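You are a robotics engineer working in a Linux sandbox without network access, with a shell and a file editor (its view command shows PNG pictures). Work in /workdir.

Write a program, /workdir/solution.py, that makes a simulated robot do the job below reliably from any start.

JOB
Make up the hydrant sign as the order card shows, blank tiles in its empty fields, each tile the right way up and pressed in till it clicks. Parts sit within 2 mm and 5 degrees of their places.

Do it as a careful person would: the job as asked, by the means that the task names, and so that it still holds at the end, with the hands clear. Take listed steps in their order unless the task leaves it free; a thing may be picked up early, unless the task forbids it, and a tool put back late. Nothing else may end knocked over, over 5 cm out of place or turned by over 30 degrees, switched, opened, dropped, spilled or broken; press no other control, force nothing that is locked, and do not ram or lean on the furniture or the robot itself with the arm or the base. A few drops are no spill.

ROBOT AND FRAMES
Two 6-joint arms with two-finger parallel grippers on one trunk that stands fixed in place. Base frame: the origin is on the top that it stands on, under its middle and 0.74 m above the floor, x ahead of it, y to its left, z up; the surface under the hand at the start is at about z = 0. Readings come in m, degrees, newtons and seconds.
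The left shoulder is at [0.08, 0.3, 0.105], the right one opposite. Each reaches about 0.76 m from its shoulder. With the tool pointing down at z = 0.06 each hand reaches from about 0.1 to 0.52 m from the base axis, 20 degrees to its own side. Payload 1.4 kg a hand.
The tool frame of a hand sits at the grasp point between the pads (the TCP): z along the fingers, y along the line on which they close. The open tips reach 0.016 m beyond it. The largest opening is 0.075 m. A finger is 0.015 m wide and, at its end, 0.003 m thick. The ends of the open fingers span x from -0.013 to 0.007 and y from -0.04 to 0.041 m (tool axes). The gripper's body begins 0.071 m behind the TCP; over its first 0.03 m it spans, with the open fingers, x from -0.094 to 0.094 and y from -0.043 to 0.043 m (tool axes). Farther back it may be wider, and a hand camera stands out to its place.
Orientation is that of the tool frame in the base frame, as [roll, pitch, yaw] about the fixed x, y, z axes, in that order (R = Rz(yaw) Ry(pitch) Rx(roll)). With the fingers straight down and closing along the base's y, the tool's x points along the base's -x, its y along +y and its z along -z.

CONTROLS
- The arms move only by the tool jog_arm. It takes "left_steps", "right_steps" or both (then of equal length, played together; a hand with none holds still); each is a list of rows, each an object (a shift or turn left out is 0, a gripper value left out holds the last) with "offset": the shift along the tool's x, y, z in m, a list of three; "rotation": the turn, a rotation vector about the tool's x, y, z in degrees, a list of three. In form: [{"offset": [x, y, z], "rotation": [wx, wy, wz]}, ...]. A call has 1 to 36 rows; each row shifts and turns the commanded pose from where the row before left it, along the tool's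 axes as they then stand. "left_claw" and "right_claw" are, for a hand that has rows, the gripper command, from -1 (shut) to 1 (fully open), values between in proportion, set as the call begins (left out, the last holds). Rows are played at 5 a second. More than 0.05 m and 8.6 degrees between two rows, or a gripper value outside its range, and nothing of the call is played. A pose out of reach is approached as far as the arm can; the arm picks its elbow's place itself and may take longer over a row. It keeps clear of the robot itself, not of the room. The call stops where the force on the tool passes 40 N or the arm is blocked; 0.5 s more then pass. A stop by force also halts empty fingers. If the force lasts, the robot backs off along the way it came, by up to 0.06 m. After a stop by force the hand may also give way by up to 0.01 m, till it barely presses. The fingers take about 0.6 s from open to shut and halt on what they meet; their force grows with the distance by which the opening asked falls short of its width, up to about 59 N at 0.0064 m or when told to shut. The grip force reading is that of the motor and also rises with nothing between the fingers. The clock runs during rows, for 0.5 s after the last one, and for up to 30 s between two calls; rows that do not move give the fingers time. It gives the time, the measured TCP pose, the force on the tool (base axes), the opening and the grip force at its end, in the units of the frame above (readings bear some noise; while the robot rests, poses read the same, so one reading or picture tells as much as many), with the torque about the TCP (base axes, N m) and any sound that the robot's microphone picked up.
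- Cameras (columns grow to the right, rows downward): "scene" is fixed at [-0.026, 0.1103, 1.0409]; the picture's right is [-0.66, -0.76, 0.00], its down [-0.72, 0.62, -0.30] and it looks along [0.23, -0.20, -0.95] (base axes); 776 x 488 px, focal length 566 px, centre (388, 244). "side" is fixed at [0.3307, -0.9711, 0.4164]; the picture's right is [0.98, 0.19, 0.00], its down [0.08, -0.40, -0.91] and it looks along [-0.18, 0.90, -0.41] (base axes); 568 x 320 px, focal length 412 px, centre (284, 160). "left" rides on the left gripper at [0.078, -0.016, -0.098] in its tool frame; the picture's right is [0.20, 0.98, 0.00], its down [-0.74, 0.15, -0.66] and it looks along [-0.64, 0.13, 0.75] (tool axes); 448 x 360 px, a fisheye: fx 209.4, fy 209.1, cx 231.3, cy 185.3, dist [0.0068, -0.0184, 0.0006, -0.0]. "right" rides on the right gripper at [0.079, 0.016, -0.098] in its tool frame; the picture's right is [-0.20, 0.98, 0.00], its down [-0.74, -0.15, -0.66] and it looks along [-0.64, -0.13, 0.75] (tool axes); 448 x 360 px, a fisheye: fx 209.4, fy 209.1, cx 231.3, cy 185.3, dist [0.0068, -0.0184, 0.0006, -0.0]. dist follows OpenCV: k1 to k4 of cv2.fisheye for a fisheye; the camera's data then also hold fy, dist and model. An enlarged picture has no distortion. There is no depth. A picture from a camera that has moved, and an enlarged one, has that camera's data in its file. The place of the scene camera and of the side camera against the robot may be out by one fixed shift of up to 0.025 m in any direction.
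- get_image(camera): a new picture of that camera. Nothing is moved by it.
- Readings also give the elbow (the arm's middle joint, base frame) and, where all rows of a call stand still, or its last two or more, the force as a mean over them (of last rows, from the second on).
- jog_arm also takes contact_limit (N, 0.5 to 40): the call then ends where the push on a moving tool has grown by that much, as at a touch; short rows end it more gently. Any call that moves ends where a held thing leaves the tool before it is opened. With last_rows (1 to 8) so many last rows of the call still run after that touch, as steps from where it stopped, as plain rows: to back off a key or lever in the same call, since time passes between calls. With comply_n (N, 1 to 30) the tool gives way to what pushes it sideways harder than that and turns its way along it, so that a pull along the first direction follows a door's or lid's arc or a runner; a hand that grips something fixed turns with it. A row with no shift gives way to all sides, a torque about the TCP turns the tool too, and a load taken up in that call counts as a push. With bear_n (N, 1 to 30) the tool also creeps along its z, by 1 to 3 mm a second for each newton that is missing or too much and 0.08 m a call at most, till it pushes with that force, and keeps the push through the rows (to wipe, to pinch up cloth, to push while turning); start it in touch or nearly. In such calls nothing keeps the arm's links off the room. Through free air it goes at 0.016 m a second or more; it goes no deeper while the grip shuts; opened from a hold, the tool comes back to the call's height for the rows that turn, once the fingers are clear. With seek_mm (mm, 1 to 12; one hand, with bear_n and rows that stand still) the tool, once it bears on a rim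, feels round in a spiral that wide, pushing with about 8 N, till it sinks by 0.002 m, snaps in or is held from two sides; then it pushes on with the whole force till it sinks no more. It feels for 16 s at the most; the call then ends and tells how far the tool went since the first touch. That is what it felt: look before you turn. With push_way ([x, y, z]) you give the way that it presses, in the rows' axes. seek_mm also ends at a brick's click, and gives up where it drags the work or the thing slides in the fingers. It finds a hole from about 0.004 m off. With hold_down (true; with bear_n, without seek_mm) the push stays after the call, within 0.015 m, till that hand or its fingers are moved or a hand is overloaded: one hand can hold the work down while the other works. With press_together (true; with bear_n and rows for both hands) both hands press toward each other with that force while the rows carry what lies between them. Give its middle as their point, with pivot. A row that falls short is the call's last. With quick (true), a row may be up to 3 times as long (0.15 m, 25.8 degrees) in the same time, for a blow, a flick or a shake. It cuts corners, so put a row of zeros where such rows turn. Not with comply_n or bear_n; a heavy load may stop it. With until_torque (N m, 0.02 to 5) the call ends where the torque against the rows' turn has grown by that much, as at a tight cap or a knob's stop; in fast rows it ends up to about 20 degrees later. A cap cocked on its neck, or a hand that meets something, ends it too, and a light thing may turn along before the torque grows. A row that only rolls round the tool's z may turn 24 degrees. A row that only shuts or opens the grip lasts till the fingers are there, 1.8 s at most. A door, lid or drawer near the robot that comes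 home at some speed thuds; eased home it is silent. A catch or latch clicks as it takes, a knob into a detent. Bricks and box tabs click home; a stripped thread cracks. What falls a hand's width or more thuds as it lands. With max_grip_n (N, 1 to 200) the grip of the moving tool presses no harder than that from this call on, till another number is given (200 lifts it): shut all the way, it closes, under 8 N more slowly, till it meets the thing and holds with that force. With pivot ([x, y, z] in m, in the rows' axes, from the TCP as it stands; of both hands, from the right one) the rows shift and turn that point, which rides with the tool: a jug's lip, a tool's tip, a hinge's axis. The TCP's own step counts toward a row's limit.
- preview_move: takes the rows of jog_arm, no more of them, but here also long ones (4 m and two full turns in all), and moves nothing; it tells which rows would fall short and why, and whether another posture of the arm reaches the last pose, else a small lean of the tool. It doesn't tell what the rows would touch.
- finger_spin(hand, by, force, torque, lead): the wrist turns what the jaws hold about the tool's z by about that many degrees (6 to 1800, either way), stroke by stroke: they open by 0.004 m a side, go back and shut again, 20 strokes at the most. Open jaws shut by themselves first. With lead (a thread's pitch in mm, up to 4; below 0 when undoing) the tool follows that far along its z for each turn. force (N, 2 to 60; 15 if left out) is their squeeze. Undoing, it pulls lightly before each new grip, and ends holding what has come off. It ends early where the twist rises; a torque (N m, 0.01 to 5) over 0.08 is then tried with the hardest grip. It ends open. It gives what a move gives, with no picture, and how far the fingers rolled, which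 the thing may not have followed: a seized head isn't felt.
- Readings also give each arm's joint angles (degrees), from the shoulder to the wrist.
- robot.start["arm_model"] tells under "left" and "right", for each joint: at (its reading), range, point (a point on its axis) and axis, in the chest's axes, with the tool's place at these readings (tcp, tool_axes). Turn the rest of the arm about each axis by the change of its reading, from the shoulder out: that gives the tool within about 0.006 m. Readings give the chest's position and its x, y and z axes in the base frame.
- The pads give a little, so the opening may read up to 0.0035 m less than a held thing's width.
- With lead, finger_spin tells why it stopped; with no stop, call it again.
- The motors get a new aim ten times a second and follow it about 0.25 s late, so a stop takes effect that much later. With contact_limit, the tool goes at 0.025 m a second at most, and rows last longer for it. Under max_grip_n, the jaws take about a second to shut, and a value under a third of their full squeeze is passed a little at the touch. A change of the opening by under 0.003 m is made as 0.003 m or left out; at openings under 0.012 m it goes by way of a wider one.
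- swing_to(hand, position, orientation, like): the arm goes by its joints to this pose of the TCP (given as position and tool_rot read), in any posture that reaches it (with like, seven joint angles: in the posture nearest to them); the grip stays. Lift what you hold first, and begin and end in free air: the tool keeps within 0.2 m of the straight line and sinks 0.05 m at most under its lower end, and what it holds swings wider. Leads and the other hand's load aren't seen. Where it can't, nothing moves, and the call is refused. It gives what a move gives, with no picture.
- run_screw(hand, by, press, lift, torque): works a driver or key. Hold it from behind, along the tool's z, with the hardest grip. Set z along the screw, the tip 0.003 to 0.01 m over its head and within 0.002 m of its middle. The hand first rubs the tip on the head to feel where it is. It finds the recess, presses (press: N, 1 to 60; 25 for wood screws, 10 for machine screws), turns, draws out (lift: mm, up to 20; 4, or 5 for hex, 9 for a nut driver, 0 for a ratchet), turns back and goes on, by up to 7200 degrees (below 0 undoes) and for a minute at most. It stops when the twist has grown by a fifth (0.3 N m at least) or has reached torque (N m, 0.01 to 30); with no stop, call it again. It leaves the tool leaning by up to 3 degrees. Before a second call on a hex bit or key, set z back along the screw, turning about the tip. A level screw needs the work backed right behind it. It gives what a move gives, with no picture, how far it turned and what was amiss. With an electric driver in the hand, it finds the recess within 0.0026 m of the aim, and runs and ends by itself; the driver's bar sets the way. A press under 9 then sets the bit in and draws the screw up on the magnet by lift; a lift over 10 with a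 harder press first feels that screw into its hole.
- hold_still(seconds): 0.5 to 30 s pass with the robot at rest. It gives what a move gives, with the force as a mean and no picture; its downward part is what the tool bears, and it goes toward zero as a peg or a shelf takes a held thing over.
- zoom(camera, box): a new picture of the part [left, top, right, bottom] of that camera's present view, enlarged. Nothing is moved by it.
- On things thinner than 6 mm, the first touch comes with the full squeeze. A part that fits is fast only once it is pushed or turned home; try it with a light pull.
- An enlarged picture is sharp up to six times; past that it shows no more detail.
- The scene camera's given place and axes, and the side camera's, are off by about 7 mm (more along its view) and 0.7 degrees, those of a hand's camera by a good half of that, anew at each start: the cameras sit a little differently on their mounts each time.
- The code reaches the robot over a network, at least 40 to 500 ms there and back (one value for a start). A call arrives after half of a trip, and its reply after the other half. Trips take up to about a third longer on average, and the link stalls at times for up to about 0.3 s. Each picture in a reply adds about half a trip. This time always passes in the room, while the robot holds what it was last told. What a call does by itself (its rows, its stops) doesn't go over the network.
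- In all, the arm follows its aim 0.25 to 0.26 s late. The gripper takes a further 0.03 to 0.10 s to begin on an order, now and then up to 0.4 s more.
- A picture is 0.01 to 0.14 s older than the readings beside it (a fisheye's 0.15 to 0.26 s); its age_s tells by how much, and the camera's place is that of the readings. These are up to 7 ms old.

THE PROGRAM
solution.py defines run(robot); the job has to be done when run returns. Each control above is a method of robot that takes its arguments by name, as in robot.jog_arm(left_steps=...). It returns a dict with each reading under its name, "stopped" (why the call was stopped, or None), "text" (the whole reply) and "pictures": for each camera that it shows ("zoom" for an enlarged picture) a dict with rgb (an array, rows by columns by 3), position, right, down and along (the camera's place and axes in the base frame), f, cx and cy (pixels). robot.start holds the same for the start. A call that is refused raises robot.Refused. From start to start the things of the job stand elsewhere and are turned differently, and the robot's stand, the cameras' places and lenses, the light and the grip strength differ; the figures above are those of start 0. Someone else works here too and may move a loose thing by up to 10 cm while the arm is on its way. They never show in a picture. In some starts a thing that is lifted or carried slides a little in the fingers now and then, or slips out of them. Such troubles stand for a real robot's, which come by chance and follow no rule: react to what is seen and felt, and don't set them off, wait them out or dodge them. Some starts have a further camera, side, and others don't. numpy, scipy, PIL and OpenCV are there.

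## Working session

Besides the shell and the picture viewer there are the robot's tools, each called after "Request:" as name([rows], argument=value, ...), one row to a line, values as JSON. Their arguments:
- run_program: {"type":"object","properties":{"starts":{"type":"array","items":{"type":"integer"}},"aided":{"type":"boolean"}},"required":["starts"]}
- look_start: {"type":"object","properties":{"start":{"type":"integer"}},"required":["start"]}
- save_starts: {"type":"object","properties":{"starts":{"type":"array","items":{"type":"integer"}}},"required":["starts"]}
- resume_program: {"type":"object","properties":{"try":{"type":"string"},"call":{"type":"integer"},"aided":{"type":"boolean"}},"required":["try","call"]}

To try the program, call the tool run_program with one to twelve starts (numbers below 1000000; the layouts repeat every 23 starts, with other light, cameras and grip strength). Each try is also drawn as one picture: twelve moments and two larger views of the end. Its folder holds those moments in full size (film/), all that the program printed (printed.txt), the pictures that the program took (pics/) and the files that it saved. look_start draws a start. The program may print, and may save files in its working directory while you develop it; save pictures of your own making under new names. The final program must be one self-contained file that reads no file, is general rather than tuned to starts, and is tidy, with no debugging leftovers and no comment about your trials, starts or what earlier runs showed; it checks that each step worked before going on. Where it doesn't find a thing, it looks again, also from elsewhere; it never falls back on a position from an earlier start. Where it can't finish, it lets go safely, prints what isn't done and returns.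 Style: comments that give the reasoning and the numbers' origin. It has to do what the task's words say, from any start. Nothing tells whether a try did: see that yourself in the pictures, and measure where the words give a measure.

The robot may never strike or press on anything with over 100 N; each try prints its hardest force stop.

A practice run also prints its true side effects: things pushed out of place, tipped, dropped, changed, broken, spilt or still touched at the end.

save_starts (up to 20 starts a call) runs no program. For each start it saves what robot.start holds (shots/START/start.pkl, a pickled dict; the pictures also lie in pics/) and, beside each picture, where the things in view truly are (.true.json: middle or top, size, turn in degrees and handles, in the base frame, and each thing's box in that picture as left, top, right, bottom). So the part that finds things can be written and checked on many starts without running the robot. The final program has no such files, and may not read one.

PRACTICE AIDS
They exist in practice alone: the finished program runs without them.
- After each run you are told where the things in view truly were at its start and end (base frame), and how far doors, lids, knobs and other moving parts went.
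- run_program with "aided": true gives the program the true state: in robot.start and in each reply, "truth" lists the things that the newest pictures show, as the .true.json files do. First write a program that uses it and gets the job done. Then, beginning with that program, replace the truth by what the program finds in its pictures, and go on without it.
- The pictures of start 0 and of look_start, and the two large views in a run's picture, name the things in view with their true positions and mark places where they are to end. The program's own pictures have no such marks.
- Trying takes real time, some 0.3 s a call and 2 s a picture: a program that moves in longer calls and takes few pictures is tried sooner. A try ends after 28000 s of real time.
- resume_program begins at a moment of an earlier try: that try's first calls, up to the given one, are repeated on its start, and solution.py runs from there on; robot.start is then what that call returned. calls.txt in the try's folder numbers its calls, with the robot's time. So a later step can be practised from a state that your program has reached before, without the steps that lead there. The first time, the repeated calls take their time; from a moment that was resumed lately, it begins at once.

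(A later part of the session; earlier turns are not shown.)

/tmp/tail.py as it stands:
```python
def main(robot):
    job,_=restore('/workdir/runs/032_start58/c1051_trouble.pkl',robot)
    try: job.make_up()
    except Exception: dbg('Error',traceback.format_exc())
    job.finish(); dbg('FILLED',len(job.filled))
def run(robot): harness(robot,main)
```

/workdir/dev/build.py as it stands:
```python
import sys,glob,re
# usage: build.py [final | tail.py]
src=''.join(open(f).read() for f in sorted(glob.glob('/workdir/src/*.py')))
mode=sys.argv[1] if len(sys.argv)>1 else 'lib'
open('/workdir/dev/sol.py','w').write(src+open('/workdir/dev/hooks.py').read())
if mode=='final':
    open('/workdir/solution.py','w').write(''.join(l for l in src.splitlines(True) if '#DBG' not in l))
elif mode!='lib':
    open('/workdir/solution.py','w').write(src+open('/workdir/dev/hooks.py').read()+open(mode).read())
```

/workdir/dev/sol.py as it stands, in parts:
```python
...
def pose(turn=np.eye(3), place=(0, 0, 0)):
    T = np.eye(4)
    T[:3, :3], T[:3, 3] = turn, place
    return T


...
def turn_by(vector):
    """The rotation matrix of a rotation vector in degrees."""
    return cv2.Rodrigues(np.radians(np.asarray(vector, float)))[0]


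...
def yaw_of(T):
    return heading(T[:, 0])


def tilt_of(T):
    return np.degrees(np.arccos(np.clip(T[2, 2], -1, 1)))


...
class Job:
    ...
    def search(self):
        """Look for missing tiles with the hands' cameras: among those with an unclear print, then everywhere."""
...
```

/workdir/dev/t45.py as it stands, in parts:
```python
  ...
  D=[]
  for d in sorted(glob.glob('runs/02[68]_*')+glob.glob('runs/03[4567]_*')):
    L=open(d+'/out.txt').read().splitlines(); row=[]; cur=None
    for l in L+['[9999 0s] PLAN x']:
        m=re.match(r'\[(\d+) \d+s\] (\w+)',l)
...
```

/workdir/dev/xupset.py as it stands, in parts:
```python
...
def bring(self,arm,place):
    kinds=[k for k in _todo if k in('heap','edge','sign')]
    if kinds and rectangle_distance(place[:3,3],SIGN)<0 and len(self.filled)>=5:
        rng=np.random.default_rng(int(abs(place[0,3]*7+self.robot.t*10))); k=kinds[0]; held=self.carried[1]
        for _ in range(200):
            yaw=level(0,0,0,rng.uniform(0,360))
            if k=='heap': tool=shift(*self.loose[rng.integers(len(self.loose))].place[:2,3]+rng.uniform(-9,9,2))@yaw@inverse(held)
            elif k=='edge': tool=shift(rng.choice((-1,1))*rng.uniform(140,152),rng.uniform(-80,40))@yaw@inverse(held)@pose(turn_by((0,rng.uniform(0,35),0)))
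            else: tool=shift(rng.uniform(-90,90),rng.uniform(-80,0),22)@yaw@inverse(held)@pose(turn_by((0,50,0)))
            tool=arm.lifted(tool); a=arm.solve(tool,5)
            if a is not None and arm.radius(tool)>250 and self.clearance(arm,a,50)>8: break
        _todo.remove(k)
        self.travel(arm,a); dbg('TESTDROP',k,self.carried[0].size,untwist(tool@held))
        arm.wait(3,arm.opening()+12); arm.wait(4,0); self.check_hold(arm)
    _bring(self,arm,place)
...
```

```bash
cd /workdir; for s in 106 108 109 114 107 110; do echo == $s; grep -E "PLAN|TROUBLE|survey|INSPECT|RAKE|STRAY|SUSPECT|FETCH|loose|left the tool" runs/037_start$s/out.txt | grep -B1 -A4 -E "TROUBLE|loose" | grep -v "^--" | cut -c1-150 | head -$([ $s = 106 ] && echo 50 || echo 16); done
```

```text
== 106
[116 108s] survey [((25.0, 38.0), array([-250.,   -6.]), np.float64(0.68)), ((25.0, 38.0), array([-198.,  -17.]), np.float64(0.68))]
[117 108s] loose 14 {15, 6, 14}
[152 144s] INSPECT left (25.0, 38.0) [-252.92  -12.32   -7.3    -0.     -0.      5.07]
[160 158s] loose 17 set()
[160 158s] PLAN left (25.0, 38.0) [ 188.9  -185.09   -7.3     0.      0.      7.46] 180 [  0.   0. 180.] (0, 0)
[192 222s] PLAN left (25.0, 38.0) [ -84.31 -155.83   -7.3    -0.     -0.    166.42] 0 [0. 0. 0.] (3, 180)
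[224 277s] PLAN left (12.0, 38.0) [   3.76 -166.95   -7.3     0.      0.    145.06] 0 [0. 0. 0.] (11, 180)
[256 334s] PLAN left (25.0, 38.0) [-243.31  -73.24   -7.3    -0.     -0.     11.99] 0 [0. 0. 0.] (10, 180)
[396 584s] PLAN right (12.0, 38.0) [310.47 -74.26  -7.3    0.     0.    22.98] 0 [0. 0. 0.] (15, 0)
[406 604s] TROUBLE <run_path>.Trouble: a tile has gone from under the hand
[418 618s] survey [((25.0, 38.0), array([-249.,   -6.]), np.float64(0.68)), ((9.0, 38.0, 12.0), array([299.,  18.]), np.float64(0.86))]
[431 644s] PLAN right (25.0, 38.0) [228.92 -29.66  -7.3    0.     0.    20.45] 0 [0. 0. 0.] (12, 0)
[465 706s] PLAN right (50.0, 24.0) [252.74 141.64  -7.3    0.    -0.    60.35] 180 [-34.35   0.   176.69] [244.12 142.5   -7.3    0.     0.   180.  ]
[483 738s] PLAN right (50.0, 24.0) [245.02 137.76  -7.3    0.     0.   179.98] 0 [0. 0. 0.] (4, 0)
[666 1064s] PLAN left (25.0, 38.0) [-335.93  122.86   -7.3     0.      0.    -44.95] 0 [0. 0. 0.] (13, 180)
[710 1147s] TROUBLE <run_path>.Trouble: a tile does not go into its recess
[728 1167s] survey []
[729 1167s] STRAY 0.19 [ -19.93 -118.24   -3.88   10.57    0.19    2.02] {7}
[745 1186s] RAKE left (12.0, 38.0) [-290.53 -196.26  -16.3 ] [-0.94 -0.34  0.  ] 4.5 -75 30
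[751 1210s] TROUBLE <run_path>.Trouble: no tile for an open field is in reach
[762 1218s] survey []
[763 1218s] STRAY 0.18 [ -19.38 -118.52   -3.88   10.57    0.04    0.47] {7}
[772 1237s] PLAN left (12.0, 38.0) [-334.73 -213.51   -7.3    -0.      0.    160.51] 180 [ 38.96  -0.   175.73] [-377.29  -93.84   -7.3     0.      0.
[784 1255s]    * jog_arm {'stopped': 'stopped in row 7 (left hand): the held thing left the tool; the commanded pose is now the measured one', 'stoppe
[785 1256s] TROUBLE <run_path>.Trouble: a tile has slipped from the fingers
[796 1260s] survey []
[797 1260s] STRAY 0.22 [ -11.74 -115.12    2.35   -1.39  -39.93  171.51] {7}
[803 1275s] INSPECT left (12.0, 38.0) [-376.81 -202.67   -7.3    -0.      0.     14.04]
[888 1397s] INSPECT right (25.0, 38.0) [226.72 -89.01  -7.3   -0.    -0.   141.27]
[907 1432s] PLAN left (12.0, 38.0) [-376.81 -202.67   -7.3    -0.      0.     14.04] 0 [  0.   -22.63   0.  ] [-376.93  -33.84   -1.35   31.12   62.79
[925 1469s] TROUBLE <run_path>.Trouble: no tile for an open field is in reach
[936 1475s] survey [((9.0, 38.0, 12.0), array([-374.,  -36.]), np.float64(0.9))]
[936 1475s] PLAN left (9.0, 38.0, 12.0) [-373.99  -36.1    -4.3    -0.     -0.    126.2 ] 180 [ 30.29  -0.   177.43] [-376.93  -33.84   -0.14   63.43 
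[954 1509s] TROUBLE <run_path>.Trouble: no tile for an open field is in reach
[965 1515s] survey []
[965 1515s] PLAN left (12.0, 38.0) [-371.74  -37.4    -7.3     0.     -0.    127.65] 270 [ -0.  -0. -90.] [-376.93  -33.84   -7.3     0.      0.      
[983 1551s] PLAN left (12.0, 38.0) [-378.57  -32.59   -7.3     0.      0.      0.15] 0 [0. 0. 0.] (7, 180)
[1018 1611s] PLAN left (25.0, 38.0) [-197.54  -16.82   -7.3     0.     -0.    176.71] 0 [0. 0. 0.] (6, 180)
[1118 1792s] PLAN left (25.0, 38.0) [202.42 -35.6   -7.3    0.     0.   -45.63] 0 [0. 0. 0.] (5, 180)
[1152 1857s] TROUBLE <run_path>.Trouble: no tile for an open field is in reach
[1160 1857s] survey []
[1160 1857s] PLAN left (25.0, 38.0) [ -15.39 -154.7    -7.3    -0.     -0.   -179.75] 0 [0. 0. 0.] (13, 180)
== 108
[143 175s] survey []
[144 175s] loose 17 set()
[144 175s] loose 17 set()
[144 175s] PLAN left (25.0, 38.0) [ -93.47 -168.75   -7.3     0.     -0.     32.57] 180 [  0.   0. 180.] (3, 0)
[177 253s] PLAN left (12.0, 38.0) [ 149.5  -233.14   -7.3    -0.      0.     75.97] 0 [0. 0. 0.] (11, 180)
[207 316s] PLAN left (25.0, 38.0) [-230.85  160.61   -7.3     0.     -0.     -0.81] 0 [0. 0. 0.] (10, 180)
[254 402s] PLAN left (25.0, 38.0) [-196.21 -104.48   -7.3     0.     -0.    161.9 ] 0 [0. 0. 0.] (9, 180)
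[667 1180s] PLAN left (25.0, 38.0) [-312.15   -9.85   -7.3     0.      0.      0.36] 0 [0. 0. 0.] (1, 180)
[702 1249s] TROUBLE <run_path>.Trouble: no tile for an open field is in reach
[711 1249s] survey []
[711 1249s] PLAN left (12.0, 38.0) [-287.89 -167.04   -7.3     0.      0.     97.47] 180 [ 38.96  -0.   175.73] [-291.93  -48.72   -7.3     0.      0.
[713 1261s] PLAN left (12.0, 38.0) [-287.89 -167.04   -7.3     0.      0.     97.47] 270 [ -13.73  -10.54 -104.32] [-291.93  -48.72   -7.3     0.     
[719 1268s] PLAN left (12.0, 38.0) [-288.62 -174.86   -7.3     0.      0.     98.51] 270 [  20.13   15.44 -103.54] [-291.93  -48.72   -7.3     0.     
[754 1326s]    * jog_arm {'stopped': 'stopped in row 7 (left hand): the held thing left the tool; the commanded pose is now the measured one', 'stoppe
[755 1328s] TROUBLE <run_path>.Trouble: a tile has slipped from the fingers
[767 1338s] survey [((9.0, 38.0, 12.0), array([-287.,  -43.]), np.float64(0.77))]
== 109
[137 133s] survey [((25.0, 38.0), array([-200., -279.]), np.float64(0.38)), ((12.0, 38.0), array([-200., -233.]), np.float64(0.25)), ((25.0, 38.0), ar
[138 133s] loose 16 {11, 15}
[145 159s] INSPECT right (12.0, 38.0) [  28.06 -213.15   -7.3     0.      0.     64.09]
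[157 184s] loose 17 set()
[157 184s] PLAN right (25.0, 38.0) [182.19  74.25  -7.3    0.     0.    15.45] 0 [0. 0. 0.] (2, 0)
[188 251s] PLAN left (25.0, 38.0) [-191.16 -162.54   -7.3     0.      0.     17.1 ] 180 [  0.   0. 180.] (3, 0)
[190 253s] PLAN left (12.0, 38.0) [-372.81 -125.33   -7.3    -0.     -0.     79.69] 180 [  0.   0. 180.] (7, 0)
[191 253s] PLAN left (25.0, 38.0) [-313.13  -66.63   -7.3    -0.     -0.    172.93] 0 [0. 0. 0.] (1, 180)
[276 416s] PLAN left (12.0, 38.0) [-372.81 -125.33   -7.3    -0.     -0.     79.69] 90 [ 0.  0. 90.] [-417.6   -59.08   -7.3     0.      0.    180.  ]
[283 431s] TROUBLE <run_path>.Trouble: a tile is not where it was seen
[296 444s] survey [((12.0, 38.0), array([-200., -233.]), np.float64(0.25)), ((9.0, 50.0, 24.0), array([-195., -272.]), np.float64(0.07)), ((9.0, 38.0,
[349 538s] PLAN right (12.0, 38.0) [  28.06 -213.15   -7.3     0.      0.     64.09] 270 [ -0.  -0. -90.] [  20.63 -166.59   -7.3     0.      0.      
[369 580s] PLAN right (12.0, 38.0) [  19.64 -166.25   -7.3     0.      0.      0.13] 0 [0. 0. 0.] (11, 0)
[399 630s] PLAN left (12.0, 38.0) [-372.81 -125.33   -7.3    -0.     -0.     79.69] 0 [  0. -15.   0.] [-417.6   -59.08   -7.3     0.      0.    180. 
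[794 1356s] PLAN left (25.0, 38.0) [-205.2    61.27   -7.3     0.      0.      2.71] 180 [  0.   0. 180.] (16, 0)
[800 1366s] TROUBLE <run_path>.Trouble: a tile is not where it was seen
== 114
[113 110s] survey [((9.0, 50.0, 24.0), array([-213., -273.]), np.float64(0.43))]
[114 110s] loose 16 {11}
[167 202s] loose 17 set()
[167 202s] PLAN right (25.0, 38.0) [ 203.1  -190.16   -7.3     0.      0.     44.95] 180 [  0.   0. 180.] (0, 180)
[168 202s] PLAN right (25.0, 38.0) [ 383.79 -154.36   -7.3     0.      0.      1.53] 180 [  0.   0. 180.] (1, 180)
[199 262s] PLAN right (12.0, 38.0) [ 267.23 -177.52   -7.3     0.     -0.     12.06] 180 [  0.   0. 180.] (7, 180)
[230 317s] PLAN right (25.0, 38.0) [252.44  82.29  -7.3    0.     0.    20.6 ] 180 [  0.   0. 180.] (8, 0)
[236 325s] TROUBLE <run_path>.Trouble: a tile is not where it was seen
[247 330s] survey [((12.0, 38.0), array([-207., -274.]), np.float64(0.39))]
[300 417s] PLAN right (50.0, 24.0) [335.81  43.63  -7.3    0.    -0.   108.04] 180 [  0.   0. 180.] (4, 0)
[330 472s] PLAN right (12.0, 38.0) [-192.22 -214.38   -7.3     0.     -0.    158.33] 180 [  0.   0. 180.] (15, 0)
[359 530s] PLAN right (25.0, 38.0) [-246.25   88.71   -7.3     0.      0.     26.66] 180 [  0.   0. 180.] (14, 0)
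[736 1184s] PLAN right (25.0, 38.0) [ 244.49  -98.02   -7.3    -0.     -0.   -179.62] 0 [0. 0. 0.] (0, 0)
[769 1239s] TROUBLE <run_path>.Trouble: no tile for an open field is in reach
[777 1239s] survey []
[830 1322s] PLAN right (12.0, 38.0) [  89.83 -154.96   -7.3    -0.      0.     13.96] 180 [ 38.96  -0.   175.73] [201.58 -58.75  -7.3    0.     0.    
== 107
[126 130s] survey [((12.0, 38.0), array([ -72., -281.]), np.float64(0.19)), ((12.0, 38.0), array([ -54., -282.]), np.float64(0.27))]
[127 130s] loose 17 set()
[127 130s] loose 17 set()
[127 130s] PLAN left (12.0, 38.0) [-412.95  -59.86   -7.3    -0.     -0.     78.92] 180 [  0.   0. 180.] (7, 0)
[159 209s] PLAN left (25.0, 38.0) [-195.54  -48.17   -7.3     0.     -0.      0.47] 180 [  0.   0. 180.] (6, 0)
[189 265s] PLAN left (25.0, 38.0) [-299.54  -60.68   -7.3    -0.      0.    165.48] 0 [0. 0. 0.] (5, 180)
[224 331s] PLAN right (12.0, 38.0) [290.49 -44.17  -7.3   -0.    -0.   140.27] 180 [  0.   0. 180.] (15, 180)
[605 1060s] PLAN left (25.0, 38.0) [-347.59   65.22   -7.3    -0.     -0.     27.67] 180 [  0.   0. 180.] [-185.54 -130.57   -7.3     0.      0.     4
[611 1073s] TROUBLE <run_path>.Trouble: a tile is not where it was seen
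[622 1084s] survey [((12.0, 38.0), array([ -72., -281.]), np.float64(0.19)), ((12.0, 38.0), array([ -53., -282.]), np.float64(0.27))]
[635 1109s] PLAN left (25.0, 38.0) [-432.19   65.94   -7.3     0.     -0.     30.94] 180 [  0.   0. 180.] [-185.54 -130.57   -7.3     0.      0.     4
[652 1142s] PLAN right (25.0, 38.0) [-185.29 -129.48   -7.3     0.      0.     44.91] 0 [0. 0. 0.] (12, 0)
[688 1213s] PLAN right (25.0, 38.0) [216.07  56.63  -7.3    0.     0.    53.83] 180 [  0.   0. 180.] [215.56  46.97  -7.3    0.     0.     0.  ]
== 110
[137 127s] survey []
[138 127s] loose 17 set()
[138 127s] loose 17 set()
[138 127s] PLAN left (25.0, 38.0) [-300.87 -128.36   -7.3     0.      0.     18.62] 180 [  0.   0. 180.] (1, 0)
[175 195s] PLAN left (12.0, 38.0) [-345.37  -14.68   -7.3     0.     -0.    172.61] 180 [  0.   0. 180.] (7, 0)
[209 249s] PLAN left (25.0, 38.0) [-192.29  -28.91   -7.3     0.      0.     41.5 ] 180 [  0.   0. 180.] (6, 0)
[242 299s] PLAN right (25.0, 38.0) [244.19  47.63  -7.3    0.    -0.    17.54] 0 [0. 0. 0.] (8, 0)
[569 814s] PLAN right (12.0, 38.0) [422.16 -97.1   -7.3    0.     0.   179.92] 0 [0. 0. 0.] (15, 0)
[585 841s] TROUBLE <run_path>.Trouble: a tile has shifted in the fingers
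[604 858s] survey []
[605 858s] STRAY 0.26 [ 25.87 -86.96   9.     0.     0.    31.31] set()
[605 858s] PLAN left (25.0, 38.0) [  98.1  -156.2    -7.3    -0.     -0.   -179.88] 0 [0. 0. 0.] (2, 180)
[639 926s] PLAN left (25.0, 38.0) [  20.32 -155.25   -7.3     0.      0.      0.03] 180 [  0.   0. 180.] (5, 0)
```

```bash
cd /workdir; cat > dev/t46.py <<'EOF'
from sol import *
import glob,re,collections,os
C=collections.Counter(); S=collections.Counter()
for d in sorted(glob.glob('runs/02[2-8]_*')+glob.glob('runs/03[4567]_*')):
    if not os.path.exists(d+'/out.txt'): continue
    L=open(d+'/out.txt').read().splitlines(); cur=None; P=[]
    for l in L+['[9999 0s] PLAN x']:
        m=re.match(r'\[(\d+) \d+s\] +(\S+)',l)
        if not m: continue
        n,k=int(m[1]),m[2]
        if k=='PLAN':
            if cur and cur['near']: P.append(cur)
            g=re.search(r'PLAN (\w+) (\(.*?\)) \[(.*?)\] (\d+) \[(.*?)\] (.*)',l)
            cur=g and dict(n=n,arm=g[1],size=g[2],yaw=int(g[4]),rot=np.array(g[5].split(),float),goal=g[6],near=[],slip=None,test=False,done=False)
        elif cur and k=='near': cur['near'].append(l)
        elif cur and k=='TESTDROP': cur['test']=True
        elif cur and not cur['done'] and ('left the tool' in l or 'slipped' in l or 'shifted in' in l) and not cur['slip']: cur['slip']=l[:120]
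        elif cur and k in('put','touch'): cur['done']=True
    for c in P:
        T=pose(turn_by(c['rot'])); lean=round(tilt_of(T)); skew=round((yaw_of(T)-c['yaw']+180)%360-180)
        key=(c['size'][:5],'side' if c['yaw']%180 else 'ends','lean' if lean>13 else '-','skew' if abs(skew)>3 else '-','set' if c['goal'][0]=='(' else 'relay')
        if c['test']: continue
        C[key]+=1
        if c['slip']:
            S[key]+=1; print(d[5:],c['n'],key,lean,skew,c['near'][-1].split('off')[1],re.sub(r'.*(row \d+|Trouble: .*).*',r'\1',c['slip']))
for k in sorted(C): print(k,C[k],S[k])
EOF
python3 dev/t46.py
```

```text
025_start14 96 ('(25.0', 'ends', '-', '-', 'set') 0 0  [ 2.45  0.63 -1.16  0.27 -0.57 -0.2 ] [110 140s] TROUBLE a tile has shifted in the fingers
025_start9 383 ('(25.0', 'ends', '-', '-', 'set') 0 0  [ 1.6  -1.25 -1.05  0.34 -0.07  0.13] [397 719s] TROUBLE a tile has shifted in the fingers
025_start9 695 ('(25.0', 'ends', '-', '-', 'set') 0 0  [-0.65 -0.05 -1.04 -0.25  0.09  0.12] [710 1287s] TROUBLE a tile has shifted in the fingers
026_start16 496 ('(25.0', 'side', '-', '-', 'relay') 0 0  [ 1.42 -1.19  0.83  0.08  0.17  0.19] row 6
026_start20 478 ('(25.0', 'ends', '-', '-', 'set') 0 0  [ 0.91  0.23  0.39 -0.27  0.22  0.02] [493 849s] TROUBLE a tile has shifted in the fingers
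028_start50 296 ('(50.0', 'ends', '-', '-', 'set') 0 0  [-0.45  0.6   0.21 -0.07  0.15  0.13] row 3
028_start58 212 ('(12.0', 'ends', '-', '-', 'set') 0 0  [-1.91 -0.98 -0.24 -0.01  0.51 -0.18] row 4
028_start58 238 ('(25.0', 'ends', '-', '-', 'set') 0 0  [-2.25 -0.87  0.57 -0.57  0.11 -0.23] row 8
034_start61 1149 ('(25.0', 'ends', '-', '-', 'set') 0 0  [ 0.68 -0.28  0.62 -0.03 -0.06 -0.27] row 5
034_start68 1703 ('(25.0', 'side', 'lean', '-', 'relay') 22 0  [-0.27 -0.76 -0.18  0.06 -0.06 -0.36] [1720 2718s]    * swing_to {'stopped': 'stopped (left hand): the held thing left the tool; the commanded pose is now the
035_start69 1282 ('(25.0', 'ends', '-', '-', 'relay') 0 0  [ 0.12  1.51 -0.05 -0.35  0.29  0.09] row 15
035_start69 1430 ('(25.0', 'ends', '-', '-', 'set') 0 0  [-0.9  -0.38 -1.08  0.15 -0.09  0.14] Trouble: a tile has shifted in the fingers
037_start106 772 ('(12.0', 'ends', 'lean', '-', 'relay') 25 0  [-0.87  0.4  -0.49  0.02  0.39  0.04] row 7
037_start108 741 ('(12.0', 'ends', '-', '-', 'set') 0 0  [ 0.55  0.25 -0.52 -0.14 -0.01  0.15] row 7
037_start110 569 ('(12.0', 'ends', '-', '-', 'set') 0 0  [ 0.82  0.83  0.45  0.05 -0.12  0.03] Trouble: a tile has shifted in the fingers
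037_start111 709 ('(12.0', 'side', 'lean', '-', 'relay') 15 0  [-0.28  1.46 -1.55 -0.27  0.02  0.39] row 10
037_start114 878 ('(25.0', 'ends', '-', '-', 'set') 0 0  [-1.08 -1.53  0.51 -0.27  0.45  0.08] row 4
('(12.0', 'ends', '-', '-', 'relay') 19 0
('(12.0', 'ends', '-', '-', 'set') 182 3
('(12.0', 'ends', 'lean', '-', 'relay') 16 1
('(12.0', 'side', '-', '-', 'relay') 24 0
('(12.0', 'side', '-', 'skew', 'relay') 3 0
('(12.0', 'side', 'lean', '-', 'relay') 3 1
('(12.0', 'side', 'lean', 'skew', 'relay') 20 0
('(25.0', 'ends', '-', '-', 'relay') 143 1
('(25.0', 'ends', '-', '-', 'set') 686 8
('(25.0', 'ends', 'lean', '-', 'relay') 52 0
('(25.0', 'ends', 'lean', 'skew', 'relay') 7 0
('(25.0', 'side', '-', '-', 'relay') 58 1
('(25.0', 'side', '-', 'skew', 'relay') 2 0
('(25.0', 'side', 'lean', '-', 'relay') 12 1
('(25.0', 'side', 'lean', 'skew', 'relay') 13 0
('(50.0', 'ends', '-', '-', 'relay') 33 0
('(50.0', 'ends', '-', '-', 'set') 52 1
('(50.0', 'ends', 'lean', '-', 'relay') 4 0
('(50.0', 'side', '-', '-', 'relay') 27 0
('(50.0', 'side', 'lean', '-', 'relay') 4 0
('(9.0,', 'ends', 'lean', '-', 'relay') 13 0
```

```bash
cd /workdir; cat dev/res.sh dev/xres.py; dev/res.sh runs/037_start111/c0723_trouble.pkl; tail -5 solution.py
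```

```text
#!/bin/bash
sed "s#CKPT#/workdir/$1#" ${2:-dev/xres.py} > /tmp/tail.py && python3 dev/build.py /tmp/tail.py && python3 -m pyflakes solution.py 2>/dev/null | head
def main(robot):
    job,_=restore('CKPT',robot)
    try: job.make_up()
    except Exception: dbg('Error',traceback.format_exc())
    job.finish(); dbg('FILLED',len(job.filled))
def run(robot): harness(robot,main)
    job,_=restore('/workdir/runs/037_start111/c0723_trouble.pkl',robot)
    try: job.make_up()
    except Exception: dbg('Error',traceback.format_exc())
    job.finish(); dbg('FILLED',len(job.filled))
def run(robot): harness(robot,main)
```

Request:
resume_program(try="037_start111", call=723)

```text
start 111: the program ran to its end; ended at 1516 s after 353 calls; force stops 0; side effects: none; picture: runs/038_start111/film.png
truly, at the start (base frame, m): letter tile middle [0.182, -0.457, 0.005], turned 64.0 degrees; digit tile middle [0.274, 0.101, 0.005], turned -95.0 degrees; digit tile middle [0.372, -0.437, 0.005], turned -28.0 degrees; digit tile middle [0.164, -0.02, 0.005], turned -86.0 degrees; number tile middle [0.402, -0.547, 0.005], turned -102.0 degrees; digit tile middle [0.196, -0.592, 0.005], turned -14.0 degrees; digit tile middle [0.244, -0.031, 0.005], turned -72.0 degrees; comma tile middle [0.096, 0.027, 0.005], turned 158.0 degrees; digit tile middle [0.306, -0.478, 0.005], turned -118.0 degrees; blank tile middle [0.24, -0.41, 0.005], turned -89.0 degrees; blank tile middle [0.393, 0.029, 0.005], turned -65.0 degrees; narrow blank tile middle [0.148, -0.283, 0.005], turned 0.0 degrees; blank tile middle [0.315, -0.032, 0.005], turned -73.0 degrees; blank tile middle [0.419, 0.123, 0.005], turned -98.0 degrees; digit tile middle [0.231, 0.048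, 0.005], turned -87.0 degrees; comma tile middle [0.079, -0.476, 0.005], turned 18.0 degrees
truly, at the end (base frame, m): letter tile middle [0.374, -0.134, 0.017], turned -90.0 degrees; digit tile middle [0.315, -0.131, 0.017], turned -90.0 degrees; digit tile middle [0.374, -0.198, 0.017], turned -90.0 degrees; digit tile middle [0.374, -0.225, 0.017], turned -90.0 degrees; number tile middle [0.378, -0.292, 0.017], turned -90.0 degrees; digit tile middle [0.374, -0.17, 0.017], turned -90.0 degrees; digit tile middle [0.315, -0.159, 0.017], turned -90.0 degrees; comma tile middle [0.263, -0.234, 0.017], turned -90.0 degrees; digit tile middle [0.315, -0.201, 0.017], turned -89.0 degrees; blank tile middle [0.24, -0.41, 0.005], turned -89.0 degrees; blank tile middle [0.393, 0.029, 0.005], turned -65.0 degrees; narrow blank tile middle [0.201, -0.164, 0.005], turned -19.0 degrees; blank tile middle [0.263, -0.185, 0.017], turned -90.0 degrees; blank tile middle [0.419, 0.123, 0.005], turned -98.0 degrees; digit tile middle [0.263, -0.213, 0.017], turned -90.0 degrees; comma tile middle [0.315, -0.18, 0.017], turned -90.0 degrees
Not done: the right arm was stopped on its way.
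Not done: these fields, counted in reading order, are not as the card shows: 5, 10, 11, 12, 13, 15, 16, 17.
```

```bash
cd /workdir; grep -vE "creep|nearmoved|^(left|right|chest|time)" runs/038_start111/out.txt | cut -c1-260 | head -70
```

```text
[723 0s] TROUBLE <run_path>.Trouble: no tile for an open field is in reach
[723 0s] checkpoint trouble
[734 1037s] survey [((12.0, 38.0), array([-219., -273.]), np.float64(0.35))]
[735 1037s] strays 0.82 0.75
[735 1037s] STRAY 0.82 [68.35 -5.72  7.62 -4.87 -0.06  1.37] set()
[737 1046s] FETCH right 1 0 [0. 0. 0.]
[740 1058s] down [ 0.17  0.39 -0.57  0.21  0.06  0.18]
[742 1062s] TROUBLE <run_path>.Trouble: a tile has slipped from the fingers
[742 1062s] checkpoint trouble
[753 1072s] survey [((12.0, 38.0), array([-219., -273.]), np.float64(0.39))]
[754 1072s] strays 0.83 0.75
[754 1072s] STRAY 0.83 [68.35 -5.83  7.62 -4.87 -0.06  1.43] set()
[756 1081s] FETCH right 1 180 [  0.   0. 180.]
[759 1089s] down [ 0.1   0.49 -0.58  0.17 -0.15  0.03]
[761 1092s] TROUBLE <run_path>.Trouble: a tile has slipped from the fingers
[761 1092s] checkpoint trouble
[772 1098s] survey [((12.0, 38.0), array([-219., -273.]), np.float64(0.38))]
[773 1098s] strays 0.81 0.74
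[773 1098s] STRAY 0.81 [68.35 -5.71  7.62 -4.87 -0.06  1.44] set()
[775 1108s] FETCH right -1 270 [ -0.  -0. -90.]
[778 1116s] down [ 0.29  0.23  0.36  0.02 -0.04  0.1 ]
[780 1119s] TROUBLE <run_path>.Trouble: a tile has slipped from the fingers
[780 1119s] checkpoint trouble
[781 1120s]    * jog_arm {'stopped': 'stopped in row 4 (right hand): the held thing left the tool; the commanded pose is now the measured one', 'stopped in row 4 (right hand)': 'the held thing left the tool; the commanded pose is now the measured one'}
[781 1120s] SHORT time_s: 1120.3
[782 1121s] TROUBLE <run_path>.Trouble: the right arm was stopped on its way
[782 1121s] checkpoint trouble
[793 1126s] survey [((12.0, 38.0), array([-219., -273.]), np.float64(0.37))]
[794 1126s] strays 0.83 0.74
[794 1126s] STRAY 0.83 [68.35 -5.83  7.62 -4.87 -0.06  1.45] set()
[796 1137s] FETCH right -1 270 [-11.77 -11.77 -89.44]
[799 1144s] down [ 1.72  0.01 -0.42 -0.06 -0.   -0.18]
[801 1148s] TROUBLE <run_path>.Trouble: a tile has slipped from the fingers
[801 1148s] checkpoint trouble
[802 1149s]    * jog_arm {'stopped': 'stopped in row 5 (right hand): the held thing left the tool; the commanded pose is now the measured one', 'stopped in row 5 (right hand)': 'the held thing left the tool; the commanded pose is now the measured one'}
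[802 1149s] SHORT time_s: 1149.0
[803 1150s] TROUBLE <run_path>.Trouble: the right arm was stopped on its way
[803 1150s] checkpoint trouble
[814 1156s] survey [((12.0, 38.0), array([-216., -273.]), np.float64(0.35))]
[815 1156s] strays 0.85 0.75
[815 1156s] STRAY 0.85 [68.35 -5.83  7.62 -4.87 -0.06  1.43] set()
[817 1165s] FETCH right -1 270 [ 17.26  17.26 -88.79]
[820 1174s] down [-1.16 -0.26 -0.14  0.07  0.04 -0.23]
[822 1177s] TROUBLE <run_path>.Trouble: a tile has slipped from the fingers
[822 1177s] checkpoint trouble
[833 1183s] survey [((12.0, 38.0), array([-217., -273.]), np.float64(0.4))]
[834 1183s] strays 0.83 0.75
[834 1183s] STRAY 0.83 [68.36 -5.84  7.62 -4.87 -0.06  1.43] set()
[836 1193s] FETCH right -1 270 [  0.   0. -75.]
[839 1202s] down [-1.16 -0.42  0.17  0.22 -0.17 -0.12]
[844 1212s] TROUBLE <run_path>.Trouble: a tile has slipped from the fingers
[844 1212s] checkpoint trouble
[855 1217s] survey []
[856 1217s] strays 0.84 0.75
[856 1217s] STRAY 0.84 [68.35 -5.86  7.62 -4.87 -0.06  1.41] set()
[858 1227s] FETCH right -1 270 [  0.   0. -75.]
[861 1235s] down [-0.01  0.11 -0.24  0.04  0.14 -0.12]
[863 1238s] TROUBLE <run_path>.Trouble: a tile has slipped from the fingers
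[863 1238s] checkpoint trouble
[874 1244s] survey [((12.0, 38.0), array([-219., -273.]), np.float64(0.38))]
[875 1244s] strays 0.84 0.75
[875 1244s] STRAY 0.84 [68.35 -5.72  7.62 -4.87 -0.06  1.39] set()
[877 1254s] FETCH right -1 270 [ -9.81 -12.79 -74.55]
[880 1261s] down [-0.03  0.03 -0.53 -0.03 -0.34  0.03]
[884 1266s]    * jog_arm {'stopped': 'stopped in row 4 (right hand): the held thing left the tool; the commanded pose is now the measured one', 'stopped in row 4 (right hand)': 'the held thing left the tool; the commanded pose is now the measured one'}
[884 1266s] SHORT time_s: 1266.2
[885 1267s] TROUBLE <run_path>.Trouble: a tile has slipped from the fingers
[885 1267s] checkpoint trouble
[896 1273s] survey [((12.0, 38.0), array([-219., -273.]), np.float64(0.39))]
[897 1273s] strays 0.81 0.75
```

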